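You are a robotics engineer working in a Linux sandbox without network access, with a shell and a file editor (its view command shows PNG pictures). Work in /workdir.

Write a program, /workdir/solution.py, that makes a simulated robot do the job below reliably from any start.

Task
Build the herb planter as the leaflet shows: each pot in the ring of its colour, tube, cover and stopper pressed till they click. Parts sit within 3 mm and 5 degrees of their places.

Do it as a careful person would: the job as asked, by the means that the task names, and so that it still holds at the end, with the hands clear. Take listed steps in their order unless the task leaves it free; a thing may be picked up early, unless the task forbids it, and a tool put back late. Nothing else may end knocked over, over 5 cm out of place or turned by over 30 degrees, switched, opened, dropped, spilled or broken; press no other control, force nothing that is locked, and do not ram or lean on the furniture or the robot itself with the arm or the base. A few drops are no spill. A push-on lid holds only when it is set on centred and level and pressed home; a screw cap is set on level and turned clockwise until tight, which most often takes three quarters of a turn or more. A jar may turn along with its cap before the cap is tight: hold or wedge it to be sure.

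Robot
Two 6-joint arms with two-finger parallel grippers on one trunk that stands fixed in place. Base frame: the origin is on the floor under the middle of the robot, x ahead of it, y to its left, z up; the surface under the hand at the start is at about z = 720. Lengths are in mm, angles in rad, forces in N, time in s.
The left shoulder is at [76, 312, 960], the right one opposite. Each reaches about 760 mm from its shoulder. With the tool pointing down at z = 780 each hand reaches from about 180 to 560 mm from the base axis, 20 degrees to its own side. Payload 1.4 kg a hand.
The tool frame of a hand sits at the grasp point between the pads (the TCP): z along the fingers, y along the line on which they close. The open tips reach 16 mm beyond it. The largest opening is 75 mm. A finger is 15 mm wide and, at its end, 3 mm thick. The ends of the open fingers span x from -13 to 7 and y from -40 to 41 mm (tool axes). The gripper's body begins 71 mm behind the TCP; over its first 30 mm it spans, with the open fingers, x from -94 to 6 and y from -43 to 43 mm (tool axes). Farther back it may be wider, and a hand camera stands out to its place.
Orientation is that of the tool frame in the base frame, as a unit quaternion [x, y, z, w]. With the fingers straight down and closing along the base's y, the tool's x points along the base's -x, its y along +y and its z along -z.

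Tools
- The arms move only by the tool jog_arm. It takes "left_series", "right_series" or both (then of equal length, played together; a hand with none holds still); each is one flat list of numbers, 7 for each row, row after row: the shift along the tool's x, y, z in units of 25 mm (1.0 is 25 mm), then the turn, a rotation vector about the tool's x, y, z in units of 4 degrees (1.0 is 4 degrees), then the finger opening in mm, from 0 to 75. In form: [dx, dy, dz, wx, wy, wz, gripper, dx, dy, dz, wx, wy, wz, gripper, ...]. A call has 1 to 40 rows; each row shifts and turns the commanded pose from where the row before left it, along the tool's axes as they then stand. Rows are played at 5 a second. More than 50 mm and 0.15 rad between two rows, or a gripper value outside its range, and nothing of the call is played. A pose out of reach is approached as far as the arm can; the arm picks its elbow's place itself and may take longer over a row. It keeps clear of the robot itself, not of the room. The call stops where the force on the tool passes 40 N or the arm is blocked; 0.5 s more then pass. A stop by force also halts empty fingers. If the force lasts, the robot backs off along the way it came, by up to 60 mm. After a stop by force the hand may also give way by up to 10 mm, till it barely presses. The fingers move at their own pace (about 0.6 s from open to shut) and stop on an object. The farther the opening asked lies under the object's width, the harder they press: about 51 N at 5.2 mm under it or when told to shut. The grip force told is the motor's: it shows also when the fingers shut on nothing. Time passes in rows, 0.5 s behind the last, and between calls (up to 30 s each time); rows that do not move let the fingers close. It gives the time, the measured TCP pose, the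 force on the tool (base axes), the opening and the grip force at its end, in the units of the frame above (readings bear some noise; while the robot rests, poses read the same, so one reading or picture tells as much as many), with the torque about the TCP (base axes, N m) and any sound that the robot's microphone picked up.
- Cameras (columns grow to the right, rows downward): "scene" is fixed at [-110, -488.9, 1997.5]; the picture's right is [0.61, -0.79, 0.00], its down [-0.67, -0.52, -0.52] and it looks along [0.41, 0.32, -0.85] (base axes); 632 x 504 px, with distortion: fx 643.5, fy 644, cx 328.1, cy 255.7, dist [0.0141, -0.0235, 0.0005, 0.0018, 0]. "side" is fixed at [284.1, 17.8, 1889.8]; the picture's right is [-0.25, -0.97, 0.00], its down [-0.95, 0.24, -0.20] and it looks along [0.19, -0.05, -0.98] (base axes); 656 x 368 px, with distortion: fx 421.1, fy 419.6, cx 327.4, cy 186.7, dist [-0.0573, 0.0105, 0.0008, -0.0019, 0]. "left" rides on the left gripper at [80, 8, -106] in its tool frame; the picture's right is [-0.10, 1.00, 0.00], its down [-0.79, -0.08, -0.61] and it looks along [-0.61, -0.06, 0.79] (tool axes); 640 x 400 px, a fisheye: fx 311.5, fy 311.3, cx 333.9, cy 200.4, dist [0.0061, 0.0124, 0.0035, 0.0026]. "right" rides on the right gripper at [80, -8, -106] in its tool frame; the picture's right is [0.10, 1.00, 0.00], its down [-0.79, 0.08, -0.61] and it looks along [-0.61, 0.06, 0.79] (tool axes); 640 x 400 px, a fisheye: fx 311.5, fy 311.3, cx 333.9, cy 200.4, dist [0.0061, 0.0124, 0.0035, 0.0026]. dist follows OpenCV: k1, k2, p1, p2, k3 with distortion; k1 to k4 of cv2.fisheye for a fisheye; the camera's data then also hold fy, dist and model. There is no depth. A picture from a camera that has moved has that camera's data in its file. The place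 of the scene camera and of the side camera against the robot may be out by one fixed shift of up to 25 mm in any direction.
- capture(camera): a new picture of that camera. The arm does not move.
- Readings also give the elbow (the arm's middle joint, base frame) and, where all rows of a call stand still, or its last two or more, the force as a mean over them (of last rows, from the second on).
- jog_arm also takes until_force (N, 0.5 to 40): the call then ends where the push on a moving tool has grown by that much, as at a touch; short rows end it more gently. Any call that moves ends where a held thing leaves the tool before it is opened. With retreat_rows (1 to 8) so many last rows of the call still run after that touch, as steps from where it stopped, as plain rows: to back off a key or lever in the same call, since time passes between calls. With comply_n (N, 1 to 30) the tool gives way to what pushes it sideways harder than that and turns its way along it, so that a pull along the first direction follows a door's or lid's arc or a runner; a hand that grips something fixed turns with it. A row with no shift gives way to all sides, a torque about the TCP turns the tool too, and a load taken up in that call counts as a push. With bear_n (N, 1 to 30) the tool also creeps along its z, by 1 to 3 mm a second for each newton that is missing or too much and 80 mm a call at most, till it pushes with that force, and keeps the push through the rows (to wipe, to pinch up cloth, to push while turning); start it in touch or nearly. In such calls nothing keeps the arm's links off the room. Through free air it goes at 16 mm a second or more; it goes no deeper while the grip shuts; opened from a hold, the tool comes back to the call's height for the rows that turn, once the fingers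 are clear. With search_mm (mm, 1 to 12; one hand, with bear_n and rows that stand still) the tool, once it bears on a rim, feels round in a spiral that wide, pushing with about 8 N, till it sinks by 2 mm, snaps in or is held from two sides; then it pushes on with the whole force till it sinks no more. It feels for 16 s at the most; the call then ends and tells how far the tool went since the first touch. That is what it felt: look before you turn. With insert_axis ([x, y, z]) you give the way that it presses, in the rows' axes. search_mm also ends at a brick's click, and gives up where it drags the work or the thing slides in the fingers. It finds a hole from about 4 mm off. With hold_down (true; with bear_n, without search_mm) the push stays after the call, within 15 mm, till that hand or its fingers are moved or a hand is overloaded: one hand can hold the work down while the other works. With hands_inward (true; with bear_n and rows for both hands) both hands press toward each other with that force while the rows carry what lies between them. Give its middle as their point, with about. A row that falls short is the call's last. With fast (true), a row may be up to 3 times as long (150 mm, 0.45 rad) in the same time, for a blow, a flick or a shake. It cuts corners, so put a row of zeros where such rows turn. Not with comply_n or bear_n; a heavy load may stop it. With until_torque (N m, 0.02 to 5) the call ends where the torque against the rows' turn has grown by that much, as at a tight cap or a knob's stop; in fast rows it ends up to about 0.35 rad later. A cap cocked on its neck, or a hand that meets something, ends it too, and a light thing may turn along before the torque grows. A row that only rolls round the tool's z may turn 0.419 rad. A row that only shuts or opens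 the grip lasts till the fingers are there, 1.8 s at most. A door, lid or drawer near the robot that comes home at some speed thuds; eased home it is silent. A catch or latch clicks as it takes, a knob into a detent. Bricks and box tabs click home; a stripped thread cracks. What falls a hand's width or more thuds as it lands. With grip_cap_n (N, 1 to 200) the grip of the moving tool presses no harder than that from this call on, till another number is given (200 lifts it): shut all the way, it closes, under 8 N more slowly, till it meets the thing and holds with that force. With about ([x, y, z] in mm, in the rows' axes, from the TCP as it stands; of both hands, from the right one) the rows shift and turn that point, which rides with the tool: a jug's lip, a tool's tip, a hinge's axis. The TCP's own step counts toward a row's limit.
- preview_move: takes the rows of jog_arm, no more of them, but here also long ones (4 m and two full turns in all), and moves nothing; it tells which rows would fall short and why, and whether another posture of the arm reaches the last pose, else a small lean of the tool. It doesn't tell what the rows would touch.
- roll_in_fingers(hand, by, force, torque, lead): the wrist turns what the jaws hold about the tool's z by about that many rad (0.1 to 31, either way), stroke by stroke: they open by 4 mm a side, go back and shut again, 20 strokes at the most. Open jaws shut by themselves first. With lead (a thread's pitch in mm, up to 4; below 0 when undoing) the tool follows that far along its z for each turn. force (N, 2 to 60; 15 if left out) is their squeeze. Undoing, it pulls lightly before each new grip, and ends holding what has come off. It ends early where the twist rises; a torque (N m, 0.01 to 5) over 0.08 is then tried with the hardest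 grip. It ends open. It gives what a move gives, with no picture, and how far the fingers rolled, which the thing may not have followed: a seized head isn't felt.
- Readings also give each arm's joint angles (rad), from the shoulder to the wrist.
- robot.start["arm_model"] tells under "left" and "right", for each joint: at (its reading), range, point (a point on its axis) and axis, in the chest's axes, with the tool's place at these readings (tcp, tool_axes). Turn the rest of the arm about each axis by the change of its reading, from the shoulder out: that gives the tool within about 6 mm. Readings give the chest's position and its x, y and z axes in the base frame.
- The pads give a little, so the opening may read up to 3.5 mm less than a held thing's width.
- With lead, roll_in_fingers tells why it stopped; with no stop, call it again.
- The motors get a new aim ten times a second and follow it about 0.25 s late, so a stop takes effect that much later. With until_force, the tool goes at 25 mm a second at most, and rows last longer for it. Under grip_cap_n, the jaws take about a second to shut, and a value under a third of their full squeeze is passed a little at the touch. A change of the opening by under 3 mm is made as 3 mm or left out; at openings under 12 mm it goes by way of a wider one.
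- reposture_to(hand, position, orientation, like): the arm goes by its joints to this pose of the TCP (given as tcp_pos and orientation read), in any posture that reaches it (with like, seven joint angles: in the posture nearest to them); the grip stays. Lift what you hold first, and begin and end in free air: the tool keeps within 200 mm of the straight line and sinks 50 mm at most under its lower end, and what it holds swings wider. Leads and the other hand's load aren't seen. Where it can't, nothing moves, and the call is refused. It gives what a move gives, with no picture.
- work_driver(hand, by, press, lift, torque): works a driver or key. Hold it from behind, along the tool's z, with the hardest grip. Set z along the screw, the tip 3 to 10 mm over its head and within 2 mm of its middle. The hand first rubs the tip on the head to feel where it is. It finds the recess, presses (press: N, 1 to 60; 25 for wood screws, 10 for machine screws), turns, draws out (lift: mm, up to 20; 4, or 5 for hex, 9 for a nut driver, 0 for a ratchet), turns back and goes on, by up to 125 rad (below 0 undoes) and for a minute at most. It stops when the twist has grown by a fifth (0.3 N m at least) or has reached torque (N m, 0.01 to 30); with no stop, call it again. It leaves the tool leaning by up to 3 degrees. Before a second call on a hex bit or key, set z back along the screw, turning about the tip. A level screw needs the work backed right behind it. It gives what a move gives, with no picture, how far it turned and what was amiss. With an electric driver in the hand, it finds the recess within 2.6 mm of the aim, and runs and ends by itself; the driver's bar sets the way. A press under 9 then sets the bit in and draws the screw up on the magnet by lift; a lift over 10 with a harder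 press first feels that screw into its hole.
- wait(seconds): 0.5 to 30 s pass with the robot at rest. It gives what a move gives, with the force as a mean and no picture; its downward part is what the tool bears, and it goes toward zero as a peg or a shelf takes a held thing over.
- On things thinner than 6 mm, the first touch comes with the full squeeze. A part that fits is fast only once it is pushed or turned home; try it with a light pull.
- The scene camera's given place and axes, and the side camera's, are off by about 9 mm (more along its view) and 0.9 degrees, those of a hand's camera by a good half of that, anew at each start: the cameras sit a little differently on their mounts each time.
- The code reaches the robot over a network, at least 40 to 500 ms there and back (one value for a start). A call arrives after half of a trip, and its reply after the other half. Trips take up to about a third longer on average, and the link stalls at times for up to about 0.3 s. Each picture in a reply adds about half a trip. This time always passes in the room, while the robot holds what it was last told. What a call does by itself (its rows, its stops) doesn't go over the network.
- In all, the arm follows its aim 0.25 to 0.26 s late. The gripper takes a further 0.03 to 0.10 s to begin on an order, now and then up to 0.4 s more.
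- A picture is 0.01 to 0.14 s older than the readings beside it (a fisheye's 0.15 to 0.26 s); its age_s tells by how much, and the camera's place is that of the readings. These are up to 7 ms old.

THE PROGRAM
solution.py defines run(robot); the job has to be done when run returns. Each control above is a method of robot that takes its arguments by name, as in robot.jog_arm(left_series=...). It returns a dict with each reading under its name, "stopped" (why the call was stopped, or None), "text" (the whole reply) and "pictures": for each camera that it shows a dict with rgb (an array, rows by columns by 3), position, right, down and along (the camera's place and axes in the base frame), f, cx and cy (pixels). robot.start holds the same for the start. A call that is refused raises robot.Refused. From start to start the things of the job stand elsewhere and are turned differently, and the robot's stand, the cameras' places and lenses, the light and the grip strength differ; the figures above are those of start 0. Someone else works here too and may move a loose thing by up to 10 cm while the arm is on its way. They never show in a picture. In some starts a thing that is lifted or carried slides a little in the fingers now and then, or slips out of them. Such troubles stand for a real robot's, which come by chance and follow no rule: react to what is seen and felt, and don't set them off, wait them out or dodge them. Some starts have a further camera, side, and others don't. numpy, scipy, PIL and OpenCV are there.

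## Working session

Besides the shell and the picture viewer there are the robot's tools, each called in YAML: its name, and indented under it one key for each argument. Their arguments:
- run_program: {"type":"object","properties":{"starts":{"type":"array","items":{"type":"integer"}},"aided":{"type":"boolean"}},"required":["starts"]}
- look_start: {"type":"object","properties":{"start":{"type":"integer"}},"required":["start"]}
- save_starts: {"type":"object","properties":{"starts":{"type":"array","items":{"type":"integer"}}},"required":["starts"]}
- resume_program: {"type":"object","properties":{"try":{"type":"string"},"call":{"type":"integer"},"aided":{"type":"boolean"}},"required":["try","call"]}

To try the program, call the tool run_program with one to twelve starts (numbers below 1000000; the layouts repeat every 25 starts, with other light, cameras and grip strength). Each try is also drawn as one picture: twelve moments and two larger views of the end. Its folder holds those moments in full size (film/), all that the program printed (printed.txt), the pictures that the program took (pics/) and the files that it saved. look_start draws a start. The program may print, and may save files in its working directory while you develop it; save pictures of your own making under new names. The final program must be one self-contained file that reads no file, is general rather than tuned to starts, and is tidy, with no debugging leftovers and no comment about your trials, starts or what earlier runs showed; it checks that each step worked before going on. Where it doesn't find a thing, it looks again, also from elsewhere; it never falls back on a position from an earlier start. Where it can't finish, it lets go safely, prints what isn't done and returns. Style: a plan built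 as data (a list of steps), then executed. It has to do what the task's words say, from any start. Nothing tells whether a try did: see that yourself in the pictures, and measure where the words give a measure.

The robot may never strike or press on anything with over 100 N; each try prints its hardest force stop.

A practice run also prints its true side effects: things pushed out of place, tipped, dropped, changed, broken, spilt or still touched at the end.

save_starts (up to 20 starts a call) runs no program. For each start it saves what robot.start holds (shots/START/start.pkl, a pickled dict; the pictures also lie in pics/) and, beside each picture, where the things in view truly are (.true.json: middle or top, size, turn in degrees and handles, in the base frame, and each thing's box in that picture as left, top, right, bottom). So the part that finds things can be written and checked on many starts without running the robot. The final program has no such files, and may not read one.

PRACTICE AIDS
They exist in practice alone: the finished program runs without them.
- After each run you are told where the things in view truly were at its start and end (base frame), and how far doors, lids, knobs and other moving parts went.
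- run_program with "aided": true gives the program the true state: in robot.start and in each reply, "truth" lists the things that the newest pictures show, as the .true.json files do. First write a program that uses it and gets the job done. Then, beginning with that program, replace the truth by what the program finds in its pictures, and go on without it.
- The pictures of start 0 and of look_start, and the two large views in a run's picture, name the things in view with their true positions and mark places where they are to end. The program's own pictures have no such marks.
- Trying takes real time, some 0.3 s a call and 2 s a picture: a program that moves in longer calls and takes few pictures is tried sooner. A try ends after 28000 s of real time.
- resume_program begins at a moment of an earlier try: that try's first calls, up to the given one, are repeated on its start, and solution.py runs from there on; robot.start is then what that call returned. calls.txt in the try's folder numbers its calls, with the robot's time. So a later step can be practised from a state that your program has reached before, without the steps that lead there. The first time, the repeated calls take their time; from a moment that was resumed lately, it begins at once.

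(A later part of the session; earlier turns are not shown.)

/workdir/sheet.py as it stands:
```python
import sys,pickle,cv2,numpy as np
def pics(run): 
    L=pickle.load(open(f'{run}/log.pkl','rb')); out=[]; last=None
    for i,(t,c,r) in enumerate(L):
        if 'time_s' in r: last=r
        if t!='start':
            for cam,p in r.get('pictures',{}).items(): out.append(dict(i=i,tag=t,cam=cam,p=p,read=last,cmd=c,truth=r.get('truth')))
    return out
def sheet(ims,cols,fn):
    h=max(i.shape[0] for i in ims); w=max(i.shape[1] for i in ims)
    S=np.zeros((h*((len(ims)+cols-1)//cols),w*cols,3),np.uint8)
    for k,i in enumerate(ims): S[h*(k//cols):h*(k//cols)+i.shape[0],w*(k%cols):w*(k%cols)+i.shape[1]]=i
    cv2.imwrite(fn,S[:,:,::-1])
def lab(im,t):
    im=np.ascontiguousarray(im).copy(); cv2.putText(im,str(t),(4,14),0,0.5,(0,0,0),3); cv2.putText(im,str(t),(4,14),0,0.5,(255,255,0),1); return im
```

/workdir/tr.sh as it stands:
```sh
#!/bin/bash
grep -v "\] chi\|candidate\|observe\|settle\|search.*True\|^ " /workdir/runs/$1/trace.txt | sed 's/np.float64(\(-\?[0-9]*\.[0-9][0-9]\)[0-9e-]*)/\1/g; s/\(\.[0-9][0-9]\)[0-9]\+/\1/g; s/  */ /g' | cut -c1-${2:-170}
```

```bash
cd /workdir && cat src/p7_hands.py
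```

```text
# ------------------------------------------------------------------------------------ looking, taking, letting go

# Places (x, y, z), headings and leans (degrees) from which the left camera sees its half of the table.
SURVEY = (((300, 300, 930), 0, -10), ((420, 220, 900), -80, 0), ((420, 380, 900), 80, 0), ((450, 300, 890), 0, 10),
          ((330, 130, 920), -35, 0))
WIDER_SURVEY = (((520, 150, 930), -110, 10), ((560, 330, 940), 20, 35), ((380, 480, 930), 120, 0), ((400, 40, 960), 30, 5),
                ((260, 200, 930), -100, 0), ((520, 60, 960), -30, 40))


def backed_off(mm):
    return lambda tools: tools @ shift(z=-mm)


def raised(mm):
    return lambda tools: shift(z=mm) @ tools


class Hands:
    """What the two arms can do with any thing."""

    def __init__(self, robot, bodies):
        self.arms = [Arm("right"), Arm("left")]
        self.scene = Scene(self.arms, bodies)
        self.driver, self.planner = Driver(robot, self.scene), Planner(self.scene)
        self.grasps, self.squeezes = {}, {}
        self.picture = self.taker = None

    def other(self, arm):
        return self.arms[arm is self.arms[0]]

    def move(self, arm, tool):
        goal = arm.reading_for(tool)
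        path = self.planner.path(arm, goal) if joint_margin(goal) > 0 else None
        if path is None:
            raise Trouble(f"the {arm.name} arm has no clear path")
        self.driver.travel(arm, path)

    def park(self, arm):
        home = station(arm, *HOME)
        if norm(arm.tool[:3, 3] - home[:3, 3]) > 40:
            self.move(arm, home)

    # ---- looking

    def observe(self, arm, *wanted):
        """Take a picture and follow all that it shows; tells how well the first wanted thing is seen, from 0 to 1."""
        self.picture = picture = self.driver.look(arm)
        marks = {}
        for body in sorted((body for body in self.scene.known() if not body.fixed), key=lambda body: body not in wanted):
            marks[body] = self.scene.track(picture, body)
            if marks[body] is not None:
                body.misses = 0 if marks[body] else body.misses + 1
        trace("observe", arm.name, {b.name: m and round(float(m), 2) for b, m in marks.items() if m is not None or b in wanted})
        return marks.get(wanted[0]) or 0

    def sweep(self, arm, stations):
        self.park(self.other(arm))
        pictures = []
        for place in stations:
            goal = arm.reading_for(station(arm, *place))
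            path = self.planner.path(arm, goal) if joint_margin(goal) > 0.05 else None
            if path:
                self.driver.travel(arm, path)
                pictures.append(self.driver.look(arm))
        return pictures

    def search(self, pictures, body, area=AREA):
        found = self.scene.search(pictures, body, area)
        self.driver.restore()
        body.misses *= not found
        trace("search", body.name, found, found and self.scene.where(body)[:3, 2:].T.ravel())
        return found

    def view(self, arm, body, used, distance, point=None, **wishes):
        """Bring a camera to where it sees a body well; False if there is no such place."""
        point = apply(self.scene.where(body), body.shape.centre) if point is None else point
        path = self.planner.path_to_view(arm, point, distance, used, body, **wishes)
        if path:
            self.driver.travel(arm, path)
        return bool(path)

    def locate(self, body):
        """Make sure of a thing's pose from several sides; if it isn't there, look round for it in ever wider circles."""
        arms = sorted(self.arms, key=lambda arm: arm in self.grasps)
        if body.placed:
            centre = apply(self.scene.where(body), body.shape.centre)
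            arms.sort(key=lambda arm: -arm.side * centre[1] + 2000 * (arm in self.grasps) - 900 * (arm is self.taker))
            self.park(arms[1])
            used, pictures, marks = [], [], []
            while len(used) < 3 and self.view(arms[0], body, used, 170 + body.shape.radius / 2):
                used.append(arms[0].tool)
                marks.append(self.observe(arms[0], body))
                pictures.append(self.picture)
                if sum(mark > (SURE if body.round and not body.parent else 0) for mark in marks) == 2:
                    return
            seen = any(marks) and not body.misses
            if seen and body.parent or self.search(pictures, body, centre[:2, None] + [-150, 150]) or seen:
                return
        for stations, arm in itertools.product((SURVEY, WIDER_SURVEY), arms):
            if self.search(self.sweep(arm, stations), body):
                return
        raise Trouble(f"the {body.name} is not to be seen")

    # ---- taking

    def choices(self, arm, body, where, grasps, ways, without=(), needed=1.0):
        """The grasps, in all their spins, that an arm can use on a body at a pose; the best first."""
        if body.round and abs(where[2, 2]) < 0.7:
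            where = where @ turn(Z, np.arctan2(where[2, 1], where[2, 0]))
        spins = SPINS if body.round else np.eye(4)[None]
        obstacles = self.planner.obstacles(arm, [body, self.other(arm), *without])
        found = []
        for grasp in grasps:
            tools = where @ spins @ grasp.tool
            tools = tools[np.abs(tools[:, 2, 1]) < 0.3]
            if len(tools):
                ratings = self.planner.rate(arm, tools, grasp.opening, obstacles, ways, needed)
                found += [Choice(rating - grasp.cost - 2 * abs(tool[2, 1]), arm, grasp, tool)
                          for rating, tool in zip(ratings, tools) if rating > -np.inf]
        return sorted(found, key=lambda choice: -choice.rating)

    def pick_choices(self, arm, body, grasps, without=()):
        """How a body can be picked up: with the fingers wide open or, where there is no room for that, less so."""
        return self.choices(arm, body, self.scene.where(body), grasps + narrowed(grasps, 10, 0.9),
                            (backed_off(55), raised(60)), without)

    def place_choices(self, arm, body, where, rise, grasps=None):
        """How a body can be brought down to a pose: by some grasps, or as it is held now."""
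        if grasps is None:
            held = self.grasps[arm]._replace(tool=inv(body.local))
            return self.choices(arm, body, where, narrowed([held], 6), (backed_off(20), raised(rise - 5)), needed=-0.5)
        return self.choices(arm, body, where, narrowed(grasps, 7), (backed_off(35), raised(rise + 5)), needed=2.0)

    def take(self, body, choice, squeeze):
        """Go to a body by sight and close the fingers on it."""
        arm, grasp, scene, driver = choice.arm, choice.grasp, self.scene, self.driver
        planned = choice.tool @ inv(grasp.tool)

        def target():
            now = scene.where(body)
            if norm(now[:3, 3] - planned[:3, 3]) > 25 or angle_between(now[:3, 2], planned[:3, 2]) > 20 * DEG:
                raise Trouble(f"the {body.name} has moved")
            return (spun_like(now, planned) if body.round else now) @ grasp.tool

        arm.grip, self.taker = grasp.opening, arm
        self.move(arm, target() @ shift(z=-55))
        if not self.observe(arm, body):
            raise Trouble(f"the {body.name} is not before the fingers")
        driver.straight(arm, arm.tool, target() @ shift(z=-28))
        if not self.observe(arm, body) and body.misses:
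            raise Trouble(f"the {body.name} is not before the fingers")
        for _ in range(3):
            driver.straight(arm, arm.tool, target() @ shift(z=-8))
            driver.settle(arm, target(), target()[:3, 2], PAD, 1.6)
            if not self.observe(arm, body) and body.misses:
                raise Trouble(f"the {body.name} is not between the fingers")
            miss = apply(inv(arm.tool) @ target(), PAD) - PAD
            trace("take miss", body.name, miss)
            if np.all(np.abs(miss) < (2, 2.5, 2)):
                break
        driver.set_grip(arm, 0, squeeze)
        trace("gripped", arm.opening, driver.reply[arm.name + "_grip_force"])
        if not max(1.5, grasp.width - 5) < arm.opening < grasp.width + 4:
            driver.set_grip(arm, grasp.opening)
            raise Trouble(f"the grip on the {body.name} failed")
        scene.attach(body, arm, (1, 3, 1), (4, 2, 4))
        scene.expect(body, inv(grasp.tool), PAD, (30, 0.3, 30), (1.5, 60, 1.5))
        self.grasps[arm], self.squeezes[body], self.taker = grasp, squeeze, None

    def lift(self, arm, mm):
        self.driver.straight(arm, arm.tool, shift(z=mm) @ arm.tool)

    def holds(self, arm):
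        return arm in self.grasps and arm.opening > max(1.5, self.grasps[arm].width - 7)

    def check_hold(self, arm, body, *others):
        """Look at a body in the fingers, where it may have slid."""
        self.scene.loosen(body, body.freedom(1))
        seen = self.observe(arm, body, *others)
        trace("in hand", body.name, seen, untwist(self.grasps[arm].tool @ (spun_like(body.local, inv(self.grasps[arm].tool)) if body.round else body.local)))
        if not self.holds(arm):
            raise Trouble(f"the {body.name} has left the fingers")
        return seen

    def hand_over(self, body, grasps):
        """Pass a held body to the other hand, which takes it by one of the grasps; False if they cannot meet."""
        giver = body.parent
        taker = self.other(giver)
        found = self.planner.meeting(body, giver, self.grasps[giver]._replace(tool=inv(body.local)), taker, grasps)
        if found is None:
            return False
        _, offer, choice = found
        trace("meeting", found[0], offer[:3].T.ravel(), choice.tool[:3].T.ravel())
        self.park(taker)
        self.move(giver, offer)
        self.check_hold(giver, body)
        self.take(body, choice._replace(tool=giver.tool @ inv(offer) @ choice.tool), self.squeezes[body])
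        self.release(giver, body, (12,))
        self.park(giver)
        self.check_hold(taker, body)
        return True

    # ---- letting go

    def release(self, arm, body, slacks=(20, 13, 7)):
        """Open the fingers as far as there is room and draw them back."""
        width, obstacles = self.grasps.pop(arm).width, self.planner.obstacles(arm, [body])
        slack = next((slack for slack in slacks if self.planner.room(arm.tool[None], width + slack, obstacles)[0] > 2), slacks[-1])
        self.driver.relax(arm)
        self.driver.set_grip(arm, width + slack)
        self.scene.strain(arm)
        self.driver.straight(arm, arm.tool, arm.tool @ shift(z=-50))

    def set_down(self, arm, body, where):
        """Lower a held body till it rests at about the given pose."""
        planned = self.place_choices(arm, body, where, 45)
        if not planned:
            raise Trouble(f"the {body.name} cannot be set down there")
        where = planned[0].tool @ body.local

        def tool(height):
            return shift(z=height) @ where @ inv(body.local)

        self.move(arm, tool(45))
        self.check_hold(arm, body)
        self.driver.straight(arm, arm.tool, tool(12))
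        self.driver.straight(arm, tool(12), tool(-5), speed=5)
        self.driver.rest()
        self.scene.lay(body, where, 5)
        self.release(arm, body)

    def free_spots(self, body, attitude, near, keep_clear=()):
        """Poses in which a body with an attitude rests clear of all else on the table or a board, the nearest first."""
        scene = self.scene
        attitude = pose(-apply(attitude, body.shape.centre)) @ attitude
        points = apply(attitude, body.shape.points)
        obstacles = [(other.shape, scene.where(other)) for other in scene.known()
                     if other is not body and "board" not in other.name] + list(keep_clear)
        spots = box(np.arange(320, 590, 15), np.arange(-500, 340, 15), (0,))
        for spot in spots[np.argsort(norm(spots[:, :2] - near[:2]))]:
            support = scene.ground(spot + frustum(0, 32, 0, 0, 8))[0]
            if np.ptp(support) == 0 and scene.ground(points + spot)[0].max() <= support[0] < TABLE + 20:
                where = pose(spot + Z * (support[0] - points[:, 2].min())) @ attitude
                if self.planner.gaps(where[None], body.shape.points, obstacles, False)[0] > (25 if body.round else 8):
                    yield where

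    def put_down(self, arm):
        """Set what a hand holds down on a free spot, in any way that it can rest."""
        body = self.planner.carried(arm)[0]
        attitudes = [turn(Z, yaw) @ rest for rest, yaws in body.shape.rests for yaw in yaws[::1 + len(yaws) // 8]]
        spots = [itertools.islice(self.free_spots(body, attitude, np.array([400, 260 * arm.side])), 0, 120, 12)
                 for attitude in attitudes]
        for where in itertools.chain.from_iterable(itertools.zip_longest(*spots)):
            if where is not None and self.place_choices(arm, body, where, 45):
                self.park(self.other(arm))
                self.set_down(arm, body, where)
                return
        raise Trouble(f"there is no place to put the {body.name} down")

    def recover(self):
        """After trouble: note what has fallen out of a hand, and bring the hands into free air."""
        scene, driver = self.scene, self.driver
        driver.rest()
        for arm in list(self.grasps):
            carried = self.planner.carried(arm)
            if not carried:
                self.release(arm, None, (12,))
            elif not self.holds(arm):
                body, _ = carried[0], self.grasps.pop(arm)
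                where = scene.where(body)
                point = apply(where, body.shape.centre)
                rest = spun_like(body.shape.rests[0][0], where)
                scene.lay(body, pose((*point[:2], scene.ground(point[None])[0][0])) @ rest, 10)
                body.misses = 1
                driver.set_grip(arm, 30)
        for arm in sorted(self.arms, key=lambda arm: arm in self.grasps):
            if self.planner.room(arm.tool[None], arm.opening, self.planner.obstacles(arm), 30.0)[0] < 25 or arm in self.grasps:
                driver.straight(arm, arm.tool, shift(z=45) @ arm.tool if arm in self.grasps else arm.tool @ shift(z=-45))
```

```bash
cd /workdir && cat src/p8_job.py src/p9_run.py rec.py t_job.py
```

```text
# ------------------------------------------------------------------------------------------------- the job

# host, seat: the part's place.  entry: how far above it the part begins to go in.  tips: its points that go in first.
# tight: it has little play there.  clicks: it has to be pressed home.  squeeze: N.
# grasps: to put it in with; other_grasps: only to pick it up with.
Part = namedtuple("Part", "host seat entry tips tight clicks squeeze grasps other_grasps")
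ORIGIN = np.zeros((1, 3))
PARTS = {
    "deck": Part("planter", shift(z=PLANTER_HEIGHT + DECK_THICKNESS - DECK_LIP), DECK_LIP,
                 box((-118, 118), (-51, 51), (-DECK_THICKNESS,)), True, False, 200,
                 wall_grasps([((x, 47, 14), 0, abs(x - 5) / 40) for x in (5, -20, 30)], 14), []),
    "stopper": Part("deck", shift(*STOPPER_HOLE, -9.3), 9.3, ORIGIN, True, True, 200, end_grasps(19.5, 27), side_grasps((15, 27))),
    "tube": Part("deck", shift(*TUBE_HOLE, -60), 60, ORIGIN, True, True, 200, end_grasps(70, 32),
                 side_grasps((35, 26), (22, 26), (46, 26), (10, 26))),
    "float": Part("tube", shift(z=2.5), 83.5, ORIGIN, True, False, 200, end_grasps(92.5, 14), side_grasps((20, 17))),
    "cover": Part("tube", shift(z=75), 11, ORIGIN, True, True, 200, end_grasps(33, 34), side_grasps((14, 34), (22, 34))),
    **{colour + " pot": Part("deck", shift(*ring, -42), 42, ORIGIN, False, False, 35, end_grasps(52.5, 54),
                             side_grasps((28, 43.5), (51, 54))) for colour, ring in RINGS.items()},
}
PLANTER_GRASPS = wall_grasps([((x, s * 55, 54), 0, abs(x) / 150) for x in (-70, 0, 70) for s in (1, -1)]
                             + [((s * 122, y, 54), 90, 0.6) for y in (-30, 0, 30) for s in (1, -1)], 6)
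HOVER, GUIDING_FORCE, PRESS_FORCE = 20, 12, 30
Misfit = namedtuple("Misfit", "aside up angle")


def things():
    return [
        Body("pot board", board_shape(), ((330, 640), (50, 450)), slack=0.8, fixed=True, floor=TABLE, top=TABLE + 10),
        Body("parts board", board_shape(), ((330, 640), (-600, -150)), slack=0.8, fixed=True, floor=TABLE, top=TABLE + 10),
        Body("planter", planter_shape(), slack=0.7, floor=TABLE),
        Body("cups", cups_shape(), fixed=True),
        Body("deck", deck_shape()),
        *(Body(colour + " pot", pot_shape(colour), slack=0.4) for colour in RINGS),
        Body("float", float_shape(), slack=0.3),
        Body("cover", cover_shape()),
        Body("tube", tube_shape(), ((250, 760), (-650, -130))),
        Body("stopper", stopper_shape()),
    ]


def between(start, end, count):
    """Poses along a straight slide on the table."""
    angle = wrap(yaw_of(end) - yaw_of(start))
    return np.array([pose(start[:3, 3] + (end - start)[:3, 3] * t, rot(Z * angle * t) @ start[:3, :3])
                     for t in np.linspace(0, 1, count)])


class Job(Hands):
    def __init__(self, robot):
        super().__init__(robot, things())
        self.clicked = set()

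    def survey(self):
        scene, pictures = self.scene, []
        for arm in self.arms:
            arm.grip = 75.0
            views = self.sweep(arm, SURVEY)
            if not sum(scene.calibrate(picture) for picture in views):
                raise Trouble(f"the {arm.name} camera does not see its fingers")
            self.driver.restore()
            pictures += views
        self.sketch_boards(pictures)
        loose = [body for body in scene.bodies.values() if not body.fixed]
        for body in loose:
            self.search(pictures, body, body.area)
        self.sketch_boards(pictures)
        for body in loose:
            if not body.placed:
                self.locate(body)

    def sketch_boards(self, pictures):
        for name, side in (("pot board", 1), ("parts board", -1)):
            self.scene.sketch([picture for picture in pictures if picture.arm.side == side], self.scene[name])
        self.scene.put(self.scene["cups"], self.scene["parts board"], np.eye(4), 0)
        self.driver.restore()

    # ---- bringing the planter within easy reach

    def berth(self):
        """The best place near the robot to slide the planter to, and the loose things that are in the way there."""
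        scene, planter = self.scene, self.scene["planter"]
        start = scene.where(planter)
        others = [body for body in scene.known() if body is not planter]
        fronts = [apply(body.local, body.shape.corners)[:, 0].min() for body in others if "board" in body.name]
        edge = max(fronts, default=start[0, 3] - 215) - 45
        rim = planter.shape.points[planter.shape.points[:, 2] < 45]
        options = []
        for yaw, x, y in itertools.product((-90 * DEG, yaw_of(start)), (375, 395, 415, 440), range(-130, 110, 12)):
            goal = pose((x, y, TABLE), rot(Z * yaw))
            if apply(goal, planter.shape.corners)[:, 0].min() > edge:
                cost = (x - 375) / 50 + abs(y + 10) / 200 + 0.3 * abs(wrap(yaw - yaw_of(start))) + 0.5 * abs(wrap(yaw + 90 * DEG))
                options.append((cost, goal))
        best = (np.inf, None, [])
        for cost, goal in sorted(options, key=lambda option: option[0]):
            if cost > best[0]:
                break
            blockers = []
            for body in others:
                gaps = self.planner.gaps(between(start, goal, 9), rim, [(body.shape, scene.where(body))], False, 50.0)
                if body.fixed:
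                    cost += 0.05 * max(0, 15 - gaps[1:].min()) + 100 * (gaps[1:].min() < min(2, gaps[0] - 1))
                elif gaps[1:].min() < min(6, gaps[0] - 1) or gaps[-1] < 6:
                    cost += 3
                    blockers.append(body)
                else:
                    cost += (50 - gaps[-1]) / 60 + 0.05 * max(0, 15 - gaps[1:].min())
            best = min(best, (cost, goal, blockers), key=lambda option: option[0])
        trace("berth", best[0], start[:3, 3], yaw_of(start) / DEG, best[1][:3, 3], yaw_of(best[1]) / DEG, [b.name for b in best[2]])
        return best[1:]

    def set_aside(self, body, keep_clear):
        """Put a thing down, as it lies, on the nearest free spot that is clear of some further obstacles."""
        part = PARTS[body.name]
        self.locate(body)
        start = self.scene.where(body)
        picks = [choice for arm in self.arms for choice in self.pick_choices(arm, body, part.grasps + part.other_grasps)]
        picks = sorted(picks, key=lambda choice: -choice.rating)[:12]
        for where in itertools.islice(self.free_spots(body, start, apply(start, body.shape.centre), keep_clear), 60):
            for choice in picks:
                if self.place_choices(choice.arm, body, where, 45, [choice.grasp]):
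                    self.pick_up(body, choice)
                    self.set_down(choice.arm, body, where)
                    self.locate(body)
                    return
        raise Trouble(f"there is no room to set the {body.name} aside")

    def slide_planter(self, goal):
        scene, planter = self.scene, self.scene["planter"]
        track, options = between(scene.where(planter), goal, 16), []
        for arm in self.arms:
            obstacles = self.planner.obstacles(arm, [planter, self.other(arm)])
            for choice in self.pick_choices(arm, planter, PLANTER_GRASPS):
                ratings = self.planner.rate(arm, track[5::5] @ choice.grasp.tool, 20, obstacles, [backed_off(50)])
                options.append(choice._replace(rating=choice.rating + ratings.min()))
        choice = max(options, key=lambda option: option.rating, default=None)
        if choice is None or choice.rating == -np.inf:
            raise Trouble("the planter cannot be gripped")
        arm = choice.arm
        self.park(self.other(arm))
        self.take(planter, choice, 200)
        try:
            aims = arm.reading_for(between(scene.where(planter), goal, 16)[1:] @ inv(planter.local))
            self.driver.travel(arm, list(aims[joint_margin(aims) > 0]), speed=14, pause=2)
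        finally:
            self.driver.rest()
            now = scene.where(planter)
            scene.lay(planter, pose((*now[:2, 3], TABLE), rot(Z * yaw_of(now))), 8)
            self.release(arm, planter)

    def draw_planter(self):
        scene, planter = self.scene, self.scene["planter"]
        for arm in list(self.grasps):
            self.put_down(arm)
        for _ in range(6):
            self.locate(planter)
            start = scene.where(planter)
            if apply(start, planter.shape.corners)[:, 0].max() < 505 and abs(start[1, 3] + 10) < 140:
                return
            goal, blockers = self.berth()
            if blockers:
                self.set_aside(blockers[0], [(planter.shape, T) for T in between(start, goal, 16)])
            else:
                self.slide_planter(goal)
        raise Trouble("the planter does not come near")

    # ---- fetching the parts

    def seat(self, body):
        part = PARTS[body.name]
        return self.scene.where(self.scene[part.host]) @ part.seat

    def misfit(self, body):
        """How far a part's tips are from their places, sideways and upward, and by which angle it is off."""
        off, tips = inv(self.seat(body)) @ self.scene.where(body), PARTS[body.name].tips
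        miss = apply(off, tips) - tips
        angle = angle_between(off[:3, 2], Z) if body.round else norm(untwist(off)[3:])
        return Misfit(norm(miss[:, :2]).max(), miss[:, 2].max(), angle)

    def sits(self, body):
        """Whether a part is down in its seat, which then leaves it next to no play sideways."""
        aside, up, angle = self.misfit(body)
        home = body in self.clicked if PARTS[body.name].clicks else up < 3.5
        return home and not body.misses and max(aside, abs(up)) < 6 and angle < 5 * DEG

    def seatings(self, arm, body, grasps=None):
        """How an arm can put a part in.  One that need not click may be let go of just above its seat."""
        part = PARTS[body.name]
        spare = 0 if part.clicks else 3
        return self.place_choices(arm, body, self.seat(body) @ shift(z=spare), part.entry + 30 - spare, grasps)

    def usable(self, arm, body):
        """The grasps by which an arm can put a part in, each costing the more the less easily it does so."""
        return [grasp._replace(cost=2 - choice.rating) for grasp in PARTS[body.name].grasps
                for choice in self.seatings(arm, body, [grasp])[:1]]

    def pick_up(self, body, choice):
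        part = PARTS[body.name]
        self.park(self.other(choice.arm))
        self.take(body, choice, part.squeeze)
        self.lift(choice.arm, 50 + part.entry * (self.misfit(body).aside < 10))
        self.check_hold(choice.arm, body)

    def best_pick(self, body, without=()):
        """The best way to pick a part up so that it can be put in, at once or after changing hands; or None."""
        part = PARTS[body.name]
        usable = {arm: self.usable(arm, body) for arm in self.arms}
        direct = [choice for arm in self.arms for choice in self.pick_choices(arm, body, usable[arm], without)]
        options = sorted(direct, key=lambda choice: -choice.rating)[:1]
        if body.round and not (options and options[0].rating > 0):
            picks = [choice for arm in self.arms for choice in self.pick_choices(arm, body, part.other_grasps + part.grasps, without)]
            tried = set()
            for choice in sorted(picks, key=lambda choice: -choice.rating):
                taker = self.other(choice.arm)
                if len(tried) < (6 if options else 16) and (choice.arm, id(choice.grasp.tool)) not in tried and usable[taker]:
                    tried.add((choice.arm, id(choice.grasp.tool)))
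                    found = self.planner.meeting(body, choice.arm, choice.grasp, taker, usable[taker])
                    trace("option", choice.arm.name, round(choice.rating, 2), choice.grasp.tool[:3, 2:].T.ravel(), found and round(found[0], 2))
                    if found:
                        options.append(choice._replace(rating=choice.rating + found[0] - 5))
        return max(options, key=lambda option: option.rating, default=None)

    def fetch(self, body):
        """Pick a part up.  Where there is no other room, the fingers may nudge a part that lies beside it."""
        lying = [other for other in self.scene.known() if other.round and not other.parent and abs(other.local[2, 2]) < 0.5]
        choice = self.best_pick(body) or self.best_pick(body, lying)
        if choice is None:
            raise Trouble(f"there is no way to grip the {body.name}")
        trace("fetch", body.name, choice.arm.name, choice.rating, choice.grasp.opening - choice.grasp.width, choice.tool[:3].T.ravel())
        self.pick_up(body, choice)

    # ---- putting the parts in

    def over_seat(self, body, height, like=None):
        """The tool's pose that holds a part at a height over its seat."""
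        seat = self.seat(body)
        if body.round:
            seat = spun_like(seat, self.scene.where(body) if like is None else like)
        return seat @ shift(z=height) @ inv(body.local)

    def watch(self, body, lookers):
        """Look at a held part and its host with some cameras."""
        host = self.scene[PARTS[body.name].host]
        self.scene.strain(lookers[0])
        self.check_hold(lookers[0], body, host)
        for arm in lookers[1:]:
            self.observe(arm, body, host)
        base = self.scene["planter" if body.name == "deck" else "deck"]
        if base.misses > 1:
            raise Trouble(f"the {base.name} is not where it was")

    def touch_in(self, arm, body, lookers):
        """Get a round part started in its seat by light touches, correcting the aim by sight after each miss."""
        part, driver = PARTS[body.name], self.driver
        outward = unit((arm.tool[:3, 3] - link_frames(arm.side, arm.joints)[0][:3, 3]) * [1, 1, 0])
        bias, clicks = 0.0, driver.clicks
        for attempt in range(12):
            spiral = 0.3 * max(0, attempt - 3) * rot(Z * 2.4 * attempt) @ X
            aim = pose(bias * outward + spiral) @ self.over_seat(body, part.entry)
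            tip = body.local[:3, 3]
            driver.settle(arm, shift(z=HOVER) @ aim, -Z, tip, 0.8 if part.tight else 1.5, joints=SIDEWAYS_JOINTS)
            driver.plunge(arm, aim, HOVER + 4, 5)
            before = (inv(self.seat(body)) @ self.scene.where(body))[:3, 3] - Z * part.entry
            self.watch(body, lookers)
            trace("peck", body.name, attempt, "bias %.1f" % bias, before, (inv(self.seat(body)) @ self.scene.where(body))[:3, 3] - Z * part.entry,
                  "%.1f" % (self.misfit(body).angle / DEG), driver.reply[arm.name + "_force"])
            drift = (self.scene.where(body)[:3, 3] - apply(aim, tip)) @ outward
            if self.misfit(body).aside < (2.3 if part.tight else 6):
                driver.push(arm, self.over_seat(body, part.entry - 11))
                self.watch(body, lookers)
                trace("  further", np.array(self.misfit(body)) / [1, 1, DEG] - [0, part.entry, 0], driver.reply[arm.name + "_force"])
                if self.misfit(body).up < part.entry - 4.5 or driver.clicks > clicks:
                    return
            bias = np.clip(bias - 0.5 * (drift + bias), -4, 4)
            self.lift(arm, HOVER)
            if not self.seatings(arm, body):
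                raise Trouble(f"the {body.name} has turned in the fingers")
        raise Trouble(f"the {body.name} does not go in")

    def slide_in(self, arm, body, lookers):
        """Dip one corner of the deck into the planter, slide it against the walls and let the other corners down."""
        tips, driver = PARTS[body.name].tips, self.driver
        for corner in tips[[3, 1, 3, 2, 1, 0]]:
            toward = np.sign(corner) * [1, 1, 0]
            dip = pose(corner) @ pose(R=rot(np.cross(Z, 0.5 * DECK_LIP * toward / np.abs(corner)))) @ pose(-corner)
            inside, against, level = (self.seat(body) @ pose(mm * toward + Z * z) @ tilt @ inv(body.local)
                                      for mm, z, tilt in ((-4.5, 0, dip), (8, 0, dip), (8, -5, np.eye(4))))
            driver.settle(arm, shift(z=HOVER) @ inside, -Z, apply(body.local, tips), 1.5, joints=SIDEWAYS_JOINTS)
            driver.plunge(arm, inside, HOVER + 4, 0)
            trace("dipped", (apply(inv(self.seat(body)) @ self.scene.where(body), tips) - tips).ravel())
            driver.straight(arm, inside, against, speed=5)
            trace("against", (apply(inv(self.seat(body)) @ self.scene.where(body), tips) - tips).ravel())
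            driver.straight(arm, against, level, speed=5)
            self.scene.loosen(self.scene["planter"], self.scene["planter"].freedom(2))
            self.watch(body, lookers)
            trace("level", (apply(inv(self.seat(body)) @ self.scene.where(body), tips) - tips).ravel(), driver.reply[arm.name + "_force"])
            if self.misfit(body).up < 4:
                return
            self.lift(arm, HOVER)
            self.watch(body, lookers)
        raise Trouble(f"the {body.name} does not go in")

    def drive_home(self, arm, body):
        """Lower a part that has entered its seat, pushing harder where it stops short, till it rests or clicks."""
        part, driver = PARTS[body.name], self.driver
        clicks, force, height = driver.clicks, 0, self.misfit(body).up
        while force <= (PRESS_FORCE if part.clicks and height < 8 else GUIDING_FORCE):
            driver.push(arm, self.over_seat(body, max(height - 16, -4)), -force * Z, body.local[:3, 3])
            last, height = height, self.misfit(body).up
            trace("home", body.name, force, np.array(self.misfit(body)) / [1, 1, DEG], driver.reply[arm.name + "_force"])
            if driver.clicks > clicks if part.clicks else height < 1.5:
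                break
            force += 6 * (height > last - 2.5)
        if force:
            driver.push(arm, self.over_seat(body, height + 0.15 * force - 2))

    def bring_watcher(self, arm, body):
        """Bring an arm's camera to where it sees the way of a part into its seat; False if there is no such place."""
        part = PARTS[body.name]
        room = [piece for height in (0, part.entry) for piece in self.planner.gripper(self.over_seat(body, height), 75)]
        if body.round:
            point = apply(self.seat(body), Z * part.entry)
        else:
            point = max(apply(self.seat(body), box((-126, 126), (0,), (-20,))), key=lambda end: arm.side * end[1])
        return self.view(arm, body, [body.parent.tool], 210, point, slant=25, keep_clear=room)

    def insert(self, arm, body, planned):
        scene, part, helper = self.scene, PARTS[body.name], self.other(arm)
        self.park(helper)
        self.move(arm, self.over_seat(body, part.entry + 30, planned @ body.local))
        self.watch(body, [arm])
        lookers = [arm] + [helper] * (part.tight and self.bring_watcher(helper, body))
        self.driver.straight(arm, arm.tool, self.over_seat(body, part.entry + HOVER))
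        self.watch(body, lookers)
        if not self.seatings(arm, body):
            raise Trouble(f"the {body.name} has slid in the fingers")
        clicks = self.driver.clicks
        (self.touch_in if body.round else self.slide_in)(arm, body, lookers)
        if self.driver.clicks == clicks:
            self.drive_home(arm, body)
        self.watch(body, lookers)
        trace("before release", body.name, np.array(self.misfit(body)) / [1, 1, DEG])
        scene.attach(body, scene[part.host], 1.5, 60 / body.shape.radius)
        if part.clicks and self.driver.clicks > clicks:
            self.clicked.add(body)
            scene.expect(body, part.seat, ORIGIN[0], 0.2, 0.3)
        self.release(arm, body)
        for looker in lookers:
            self.observe(looker, body, scene[part.host])
        trace("released", body.name, np.array(self.misfit(body)) / [1, 1, DEG])

    def join_deck_and_planter(self):
        """From now on the planter is followed by way of the deck, which shows better."""
        scene, deck, planter = self.scene, self.scene["deck"], self.scene["planter"]
        scene.attach(deck, None, 0, 0)
        scene.attach(planter, deck, 0.3, 0.1)
        planter.fixed, deck.floor = True, TABLE + PLANTER_HEIGHT - DECK_LIP
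        deck.top = deck.floor + DECK_THICKNESS
        scene.expect(deck, pose((*deck.local[:2, 3], deck.top), rot(Z * yaw_of(deck.local))), ORIGIN[0], (50, 50, 0.5), (0.2, 0.2, 20))

    def fit(self, name):
        """Bring a part to its seat from wherever it is now."""
        body, base = self.scene[name], self.scene["planter" if name == "deck" else "deck"]
        for _ in range(8):
            if base.misses and body.parent is not base:
                self.locate(base)
            if body.parent in self.arms:
                arm = body.parent
                choices = self.seatings(arm, body)
                if choices:
                    self.insert(arm, body, choices[0].tool)
                elif not (body.round and self.hand_over(body, self.usable(self.other(arm), body))):
                    self.put_down(arm)
            elif not self.sits(body):
                self.locate(body)
                if not self.sits(body):
                    self.fetch(body)
            else:
                if name == "deck":
                    self.join_deck_and_planter()
                return
        raise Trouble(f"the {name} does not come to sit")

    def clear_away(self):
        """Put down whatever is still held and take the hands out of the way."""
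        for arm in list(self.grasps):
            self.put_down(arm)
        for arm in self.arms:
            self.park(arm)


# ------------------------------------------------------------------------------------------------- the plan

Step = namedtuple("Step", "title action arguments")
ATTEMPTS = 6
PLAN = [
    Step("find the things", Job.survey, ()),
    Step("draw the planter near", Job.draw_planter, ()),
    Step("lay the deck into the planter", Job.fit, ("deck",)),
    Step("press the stopper in", Job.fit, ("stopper",)),
    Step("press the tube in", Job.fit, ("tube",)),
    Step("stand the float in the tube", Job.fit, ("float",)),
    Step("press the cover on", Job.fit, ("cover",)),
    Step("set the orange pot in its ring", Job.fit, ("orange pot",)),
    Step("set the purple pot in its ring", Job.fit, ("purple pot",)),
    Step("set the yellow pot in its ring", Job.fit, ("yellow pot",)),
]
LAST_STEP = Step("take the hands away", Job.clear_away, ())


def carry_out(job, step):
    """Do a step, trying again after trouble; tells whether it got done."""
    for attempt in range(ATTEMPTS):
        try:
            if attempt:
                job.recover()
            step.action(job, *step.arguments)
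            trace("DONE", step.title)
            return True
        except (Trouble, job.driver.robot.Refused) as trouble:
            trace("TROUBLE", step.title, trouble)
            print(f"{step.title}: {trouble}")
    return False


def run(robot):
    job, steps = Job(robot), list(PLAN)
    while steps and carry_out(job, steps[0]):
        steps.pop(0)
    if not carry_out(job, LAST_STEP):
        steps.append(LAST_STEP)
    print("Not done: " + "; ".join(step.title for step in steps) if steps else "The planter is built.")
import pickle as _pk, traceback as _tb
np.set_printoptions(precision=2,suppress=True,linewidth=200)
class Rec:
    def __init__(s,r):
        s._r=r; s.start=r.start; s.Refused=r.Refused; s._f=open('calls.pkl','wb'); _pk.dump(('start',{},r.start),s._f); s._f.flush(); s.n=0; s.truth={t['name']:t for t in r.start.get('truth',[])}
    def __getattr__(s,k):
        def f(**a):
            s.n+=1
            r=getattr(s._r,k)(**a); _pk.dump((k,a,r),s._f); s._f.flush()
            s.truth.update({t['name']:t for t in r.get('truth') or []})
            return r
        return f
_tf=None
def trace(*w):
    global _tf
    if _tf is None: _tf=open('trace.txt','w',buffering=1)
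    print('[%d]'%(Rec.me.n if hasattr(Rec,'me') else 0),*w,file=_tf)
_i=Rec.__init__
def _init(s,r): _i(s,r); Rec.me=s
Rec.__init__=_init
_pi=Picture.__init__
def _pinit(s,d,arm): _pi(s,d,arm); s.n=Rec.me.n
Picture.__init__=_pinit
_tk=Scene.track; _kf=None
def _track(sc,pic,body):
    global _kf
    if _kf is None: _kf=open('tracks.pkl','wb')
    sc.follow(pic.arm,pic.joints); ex,H=sc.relative(pic.arm.camera,body); S=H@sc.P@H.T+spread(.5,.3,pose(body.shape.centre))+body.freedom(1)
    names={id(PALM):'PALM',id(CAMERA_MOUNT):'CAMERA_MOUNT',id(FINGERS[1]):'F1',id(FINGERS[-1]):'F-1',id(FOREARM):'FOREARM',id(WRIST):'WRIST',**{id(b.shape):b.name for b in sc.bodies.values()}}
    scr=[(names.get(id(s)),T,m) for s,T,m in sc.screens(pic,body)]
    q=_tk(sc,pic,body)
    if pic.n==Rec.me.n: _pk.dump(dict(n=pic.n,name=body.name,ex=ex,S=S,scr=scr,q=q,T=sc.relative(pic.arm.camera,body)[0],parent=getattr(body.parent,'name',None),arm=pic.arm.name),_kf); _kf.flush()
    return q
Scene.track=_track
_TRUE={'planter':'teal planter','deck':'planter deck','orange pot':'basil pot','purple pot':'purple basil pot','yellow pot':'oregano pot','float':'level float','tube':'gauge tube','cover':'gauge cover','stopper':'filler stopper'}
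_tr=trace
def trace(*w):
    if w[0]=='released' and Rec.me.truth:
        w+=tuple(' T:%s %s y%d t%d'%(n,t['centre'],t['yaw'],t['tilt']) for n in (w[1],PARTS[w[1]].host) for t in [Rec.me.truth.get(_TRUE[n])] if t)
    _tr(*w)
_run=run
def run(robot):
    import time
    t=time.time()
    try: _run(Rec(robot))
    finally: trace('real time',round(time.time()-t),'cpu',round(time.process_time()))
```

```bash
cd /workdir && ./tr.sh 021_start0 200 | grep -v "option\|in hand\|take miss\|gripped" | head -70
```

```text
[42] DONE find the things
[51] berth 1.45 [606.48 -85.3 717.93] -95.92 [375. -58. 720.] -90.0 []
[55] TROUBLE draw the planter near the planter is not before the fingers
[68] berth 1.42 [549.63 -74.4 720.2 ] -94.38 [375. -70. 720.] -90.0 []
[95] DONE draw the planter near
[103] fetch deck right 1.63 18 [ -0.04 -1. 0.01 -1. 0.04 0.01 -0.01 -0. -1. 452.63 -345.96 770.07]
[139] dipped [-5.35 -3.88 20.18 -5.92 -4.19 12.25 -5.51 -3.25 11.48 -6.08 -3.56 3.55]
[140] against [ 7.6 3.03 19.48 7.41 2.59 10.08 7.48 2.77 11.93 7.29 2.34 2.54]
[144] level [ 0.2 0.57 2.5 -1.2 0.54 0.15 0.15 3.88 5.83 -1.25 3.85 3.48] [2.9, 1.8, 4.3]
[158] dipped [ 5.04 -1.5 9.71 5.24 -1.74 2.7 4.93 -1.45 17.19 5.13 -1.69 10.18]
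[159] against [-1.21 1.54 13.23 -1.11 0.99 2.59 -1.48 2.49 24.44 -1.38 1.93 13.79]
[163] level [-3.27 0.3 3.55 -5.07 0.25 0.7 -3.32 4.55 6.07 -5.13 4.49 3.22] [2.6, 1.1, 3.7]
[175] dipped [-3.23 -4.91 19.34 -3.71 -5.28 10.71 -3.36 -4.47 11.51 -3.84 -4.83 2.89]
[176] against [-0.74 2.39 24.78 0.67 1.93 15.2 -1.08 -2. 12.89 0.33 -2.46 3.31]
[180] level [-3.78 -3.01 8.03 -4.23 -3.11 3.51 -3.79 -1.9 9.58 -4.24 -2. 5.05] [4.0, 5.5, 4.3]
[194] dipped [-2.4 4.88 13.66 -2.26 4.61 21.05 -2.51 5.09 6.5 -2.37 4.82 13.88]
[195] against [-2.13 3.09 15.13 -2.17 2.43 26.75 -2.6 4.86 0.42 -2.64 4.2 12.04]
[199] level [-2.03 -0.88 -0.32 -4.14 -1. 4.02 -2.09 3.92 2.18 -4.21 3.8 6.52] [-2.4, 0.3, 2.9]
[213] dipped [ 5.5 -1.79 9.85 5.34 -2.06 2.43 5.39 -0.88 17.02 5.23 -1.15 9.6 ]
[214] against [-2.38 1.26 12.38 -2.54 0.7 1.78 -2.62 2.73 22.95 -2.78 2.18 12.35]
[218] level [-3.87 0.12 3.12 -5.73 0.09 1.47 -3.92 4.48 5.42 -5.78 4.45 3.77] [2.5, 3.2, 2.7]
[232] dipped [ 5.99 0.82 5.39 4.99 0.6 12.11 5.84 2.59 13.6 4.84 2.36 20.33]
[233] against [ 3.96 1.12 1.86 3.46 0.72 10.82 3.62 1.15 14.48 3.12 0.76 23.44]
[237] level [ 6.67 -0.77 -0.39 4.68 -0.81 1.4 6.52 3.7 6.92 4.53 3.66 8.71] [-3.8, -4.3, 5.3]
[241] TROUBLE lay the deck into the planter the deck does not go in
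[260] dipped [-4.52 -4.46 19.13 -5.27 -4.78 11.14 -4.72 -3.48 9.61 -5.47 -3.79 1.62]
[261] against [-0.66 4.68 24.57 -0.75 4.28 15.62 -1.02 3.76 11.54 -1.12 3.37 2.6 ]
[265] level [-2.45 0.86 2.23 -3.54 0.85 1.23 -2.46 3.39 1.78 -3.55 3.38 0.78] [1.8, 2.5, 4.2]
[267] home deck 0 [4.57 1.79 0.84] [2.8, 4.3, 3.5]
[269] home deck 6 [5.37 1.5 0.95] [0.4, 3.5, 11.1]
[273] before release deck [4.9 0.9 0.97]
[279] released deck [4.75 1.02 1.08] T:deck [374.0, -68.0, 803.0] y-90 t0 T:planter [374.0, -67.0, 755.0] y-90 t0
[279] DONE lay the deck into the planter
[288] TROUBLE press the stopper in there is no way to grip the stopper
[295] TROUBLE press the stopper in there is no way to grip the stopper
[302] TROUBLE press the stopper in there is no way to grip the stopper
[309] TROUBLE press the stopper in there is no way to grip the stopper
[316] TROUBLE press the stopper in there is no way to grip the stopper
[323] TROUBLE press the stopper in there is no way to grip the stopper
[324] DONE take the hands away
[324] real time 466 cpu 80
```

```bash
cd /workdir && ./tr.sh 021_start1 200 | grep  "dipped\|against\|level\|TROUBLE\|DONE\|released\|before" | head -50; cat th.py; cat lib.py
```

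```text
[41] DONE find the things
[79] DONE draw the planter near
[124] dipped [-3.65 -3.95 19.67 -3.79 -4.26 11.69 -3.81 -4.3 10.87 -3.96 -4.62 2.89]
[125] against [-0.96 1.5 27.76 -0.99 0.99 17.58 -1.36 0.19 14.08 -1.39 -0.32 3.9 ]
[129] level [-3.17 -0.14 3.36 -3.25 -0.16 1.28 -3.17 0.07 4.78 -3.25 0.05 2.69] [3.0, 2.4, 2.2]
[143] dipped [ 3.9 -2.61 10.36 3.82 -2.89 2.81 3.81 -1.92 16.9 3.72 -2.2 9.34]
[144] against [-3.37 0.02 12.67 -2.86 -0.63 1.19 -3.55 -0.12 21.86 -3.04 -0.77 10.39]
[148] level [-4.59 -0.49 4.25 -4.7 -0.52 1.64 -4.59 -0.22 5.05 -4.7 -0.26 2.44] [1.9, 1.2, 4.4]
[156] dipped [-5.33 -2.77 20.23 -5.8 -3.03 12.96 -5.51 -2.33 10.98 -5.98 -2.59 3.71]
[157] against [-1.56 1.9 26.94 -1.92 1.41 16.96 -1.98 1.35 12.86 -2.34 0.86 2.88]
[161] level [-5.37 -2.66 4.86 -4.84 -2.68 2.79 -5.37 -3.87 5.16 -4.85 -3.89 3.09] [2.0, 2.7, 2.7]
[175] dipped [-3.9 3.66 16.11 -3.83 3.34 24.19 -4.07 4.21 7.25 -4. 3.89 15.34]
[176] against [ 2.96 0.43 9.56 4.21 -0.01 18.95 2.67 -1.39 -2.03 3.92 -1.83 7.36]
[181] level [ 5.49 -2.5 1.69 5.44 -2.51 2.68 5.46 -2.42 5.96 5.4 -2.42 6.95] [-3.3, -3.4, 1.5]
[190] dipped [ 3.94 -3.28 11.89 4.02 -3.55 4.44 3.83 -2.95 18.9 3.91 -3.22 11.45]
[191] against [-3.9 -1.45 13.99 -3.93 -2.06 2.79 -4.07 -0.42 22.74 -4.09 -1.03 11.54]
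[195] level [-5.42 -0.88 5.05 -5.46 -0.91 2.69 -5.42 -0.77 4.92 -5.46 -0.8 2.55] [1.4, 0.7, 4.5]
[203] dipped [ 4.23 5.17 1.78 4.09 4.84 9.95 4.15 4.99 8.16 4. 4.67 16.33]
[204] against [-1.95 4.38 0.68 -1.48 3.86 10.95 -2.14 2.34 10.03 -1.67 1.82 20.31]
[208] level [-2.88 2.15 8.48 -1.34 2.1 11.03 -2.91 -1.44 9.38 -1.37 -1.48 11.93] [-2.0, -2.8, 4.4]
[212] TROUBLE lay the deck into the planter the deck does not go in
[234] dipped [-5.33 -3. 19.34 -5.73 -3.3 11.47 -5.48 -2.72 10.93 -5.88 -3.03 3.06]
[235] against [-1.73 -0.35 29.01 -2.34 -0.95 18. -2.22 -0.57 13.85 -2.83 -1.17 2.83]
[239] level [-4.21 -1.07 5.96 -4.52 -1.11 3.11 -4.21 -0.36 5.51 -4.52 -0.4 2.65] [2.4, 2.4, 2.0]
[248] dipped [ 2.67 -2.48 10.99 2.58 -2.78 3.18 2.61 -1.84 16.4 2.51 -2.14 8.59]
[249] against [-3.12 -1.47 14.82 -2.86 -2.18 2.8 -3.3 -0.99 23.91 -3.04 -1.71 11.88]
[253] level [-5.08 -0.95 6.79 -5.31 -1.02 3.09 -5.08 -0.44 6. -5.31 -0.51 2.31] [1.7, 1.2, 5.3]
[263] dipped [-6. -2.36 23.15 -6.48 -2.62 15.93 -6.25 -2. 12.4 -6.73 -2.25 5.18]
[264] against [-1.66 0.55 29.63 -2.37 0. 19.14 -2.23 0.49 13.26 -2.93 -0.05 2.77]
[268] level [-3.99 -0.98 5.92 -4.25 -1.02 3.21 -3.99 -0.38 5.54 -4.25 -0.42 2.82] [1.0, 3.6, 2.1]
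[282] dipped [-3.4 4.73 15.01 -3.21 4.37 23.59 -3.55 4.99 6.66 -3.36 4.63 15.25]
[283] against [ 3.88 -0.32 9.05 4.6 -0.74 18.2 3.58 -0.9 -2.87 4.29 -1.31 6.28]
[287] level [ 6.53 -2.22 2.26 6.24 -2.22 3.29 6.49 -1.59 6.73 6.2 -1.59 7.76] [-2.9, -2.3, 0.0]
[297] dipped [ 2.5 -2.83 12.08 2.25 -3.09 4.84 2.43 -1.81 17.99 2.17 -2.07 10.74]
[298] against [-4.6 -1.47 14.44 -4.86 -2.11 3.09 -4.8 0.18 23.93 -5.06 -0.45 12.58]
[302] level [-6.16 -0.99 5.79 -6.19 -1.02 3.56 -6.16 -0.94 4.77 -6.19 -0.96 2.54] [1.2, -0.3, 4.3]
[313] dipped [ 3.67 4.92 3.23 3.74 4.6 11.42 3.58 4.23 9.87 3.65 3.9 18.05]
[314] against [-2.86 3.94 1.49 -2.47 3.42 11.76 -2.99 2.23 9.38 -2.6 1.71 19.65]
[318] level [-1.3 3.83 7.75 -1. 3.77 11.2 -1.3 3.11 8.89 -1.01 3.05 12.34] [-3.1, -4.1, 4.0]
[322] TROUBLE lay the deck into the planter the deck does not go in
[341] dipped [-5.91 -3.85 18.1 -6.66 -4.08 11.28 -6.09 -2.72 8.9 -6.84 -2.95 2.08]
[342] against [-1.6 -2.09 30.23 -3.24 -2.64 19.78 -2.23 -0.04 13.04 -3.88 -0.59 2.59]
[346] level [-4.93 -1.66 6.98 -5.56 -1.71 3.99 -4.94 -0.24 5.79 -5.57 -0.29 2.79] [1.0, 2.2, 3.1]
[354] dipped [ 3.8 -3.07 11.63 3.51 -3.31 4.62 3.7 -1.92 18.37 3.41 -2.16 11.35]
[355] against [-3.82 -1.88 15.51 -3.85 -2.51 4.18 -4.01 -0.74 24.98 -4.05 -1.37 13.65]
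[359] level [-6.58 -1.33 7.55 -7. -1.38 4.49 -6.58 -0.39 6.36 -7.01 -0.43 3.29] [1.2, -1.1, 5.4]
[367] dipped [-4.44 -4.15 24.73 -4.96 -4.41 17.51 -4.63 -3.6 15.39 -5.15 -3.86 8.17]
[368] against [10.32 9.47 19.14 10.53 9.15 11.05 10.18 8.34 11.37 10.4 8.02 3.27]
[372] level [7.14 8.62 4.78 7.08 8.62 4.4 7.13 8.75 3.63 7.08 8.75 3.24] [2.3, 0.1, 3.5]
[380] dipped [-4.8 1.49 19.54 -5.33 1.17 27.66 -5. 3.5 9.92 -5.54 3.17 18.03]
# th.py RUN name... : when things truly moved
from lib import *
import sys
C=calls(sys.argv[1]); last={}
for n,(k,a,r) in enumerate(C):
    for t in r.get('truth') or []:
        for name in sys.argv[2:]:
            if t['name']==TRUE[name]:
                v=np.array([*t['centre'],t['tilt']])
                if name not in last or np.abs(v-last[name]).max()>1.5: print(n,name,*v.astype(int),'yaw',int(t['yaw']),end=' | '); last[name]=v
import glob,pickle,json
for f in sorted(glob.glob('/workdir/src/p*.py')): exec(compile(open(f).read(),f,'exec'))
np.set_printoptions(precision=2,suppress=True,linewidth=200)
from sheet import sheet,lab,pics
def draw(pic,shape,T,screens=(),k=1,im=None,col=(0,255,0)):
    if im is None: im=cv2.resize(np.clip(255*(pic.rgb/255)**.7,0,255).astype(np.uint8),None,fx=k,fy=k,interpolation=cv2.INTER_CUBIC)
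    e,_=pic.visible_edges(shape,T,screens)
    if len(e):
        for u,v in pic.trace(T,e)[0]: cv2.circle(im,(int(round((u+.5)*k*8-4)),int(round((v+.5)*k*8-4))),6,col,-1,cv2.LINE_AA,3)
    return im
def crop(pic,shape,T,screens=(),size=300,t=''):
    c=apply(T,shape.centre); uv=pic.project(c); r=max(20,1.15*shape.radius*311/norm(c)); k=size/2/r
    M=np.array([[k,0,size/2-k*uv[0]],[0,k,size/2-k*uv[1]]])
    im=cv2.warpAffine(np.clip(255*(pic.rgb/255)**.7,0,255).astype(np.uint8),M,(size,size),flags=cv2.INTER_CUBIC)
    e,_=pic.visible_edges(shape,T,screens)
    if len(e):
        for u,v in pic.trace(T,e)[0]@M[:,:2].T+M[:,2]: cv2.circle(im,(int(u*8),int(v*8)),6,(0,255,0),-1,cv2.LINE_AA,3)
    return lab(im,t)
def mount0(h):
    s=SIDE[h]; U,_,V=np.linalg.svd(np.array([[-.098*s,-.7866,-.610],[.9951,-.0785*s,-.059*s],[0,-.613,.790]])); return pose((79.5,7.65*s,-106.3),U@V)
def calls(run):
    out=[]
    with open(f'/workdir/runs/{run}/calls.pkl','rb') as f:
        while True:
            try: out.append(pickle.load(f))
            except Exception: return out
TRUE={'planter':'teal planter','deck':'planter deck','orange pot':'basil pot','purple pot':'purple basil pot','yellow pot':'oregano pot','float':'level float','tube':'gauge tube','cover':'gauge cover','stopper':'filler stopper','pot board':'herb pot board','parts board':'planter parts board'}
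def truth0(s):
    T={}
    for f in glob.glob(f'/workdir/shots/{s%25}/pics/*.true.json'):
        for t in json.load(open(f))['things']: T[t['name']]=t
    return T
def replay(run):
    arms=[Arm('left'),Arm('right')]; sc=Scene(arms,things()); P=[]
    for k,a,r in calls(run):
        if 'time_s' in r:
            for arm in arms: sc.follow(arm,joints_from_reading(arm.side,r[arm.name+'_joint angles'])); arm.opening=r[arm.name+'_gripper_width']
        if k=='capture': P.append(Picture(r['pictures'][a['camera']],arms[a['camera']=='right']))
    return sc,P
def tracks(run):
    C=calls(run); out=[]; P={}
    SH={'PALM':PALM,'CAMERA_MOUNT':CAMERA_MOUNT,'F1':FINGERS[1],'F-1':FINGERS[-1],'FOREARM':FOREARM,'WRIST':WRIST,**{b.name:b.shape for b in things()}}
    class T(dict):
        @property
        def pic(t):
            if t['n'] not in P: P[t['n']]=Picture(C[t['n']][2]['pictures'][t['arm']],Arm(t['arm']))
            return P[t['n']]
    with open(f'/workdir/runs/{run}/tracks.pkl','rb') as f:
        while True:
            try: t=T(pickle.load(f))
            except Exception: return out
            t['scr']=[(SH[n],P_,m) for n,P_,m in t['scr'] if n in SH]; t['shape']=SH.get(t['name']); t['run']=run; out.append(t)
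```

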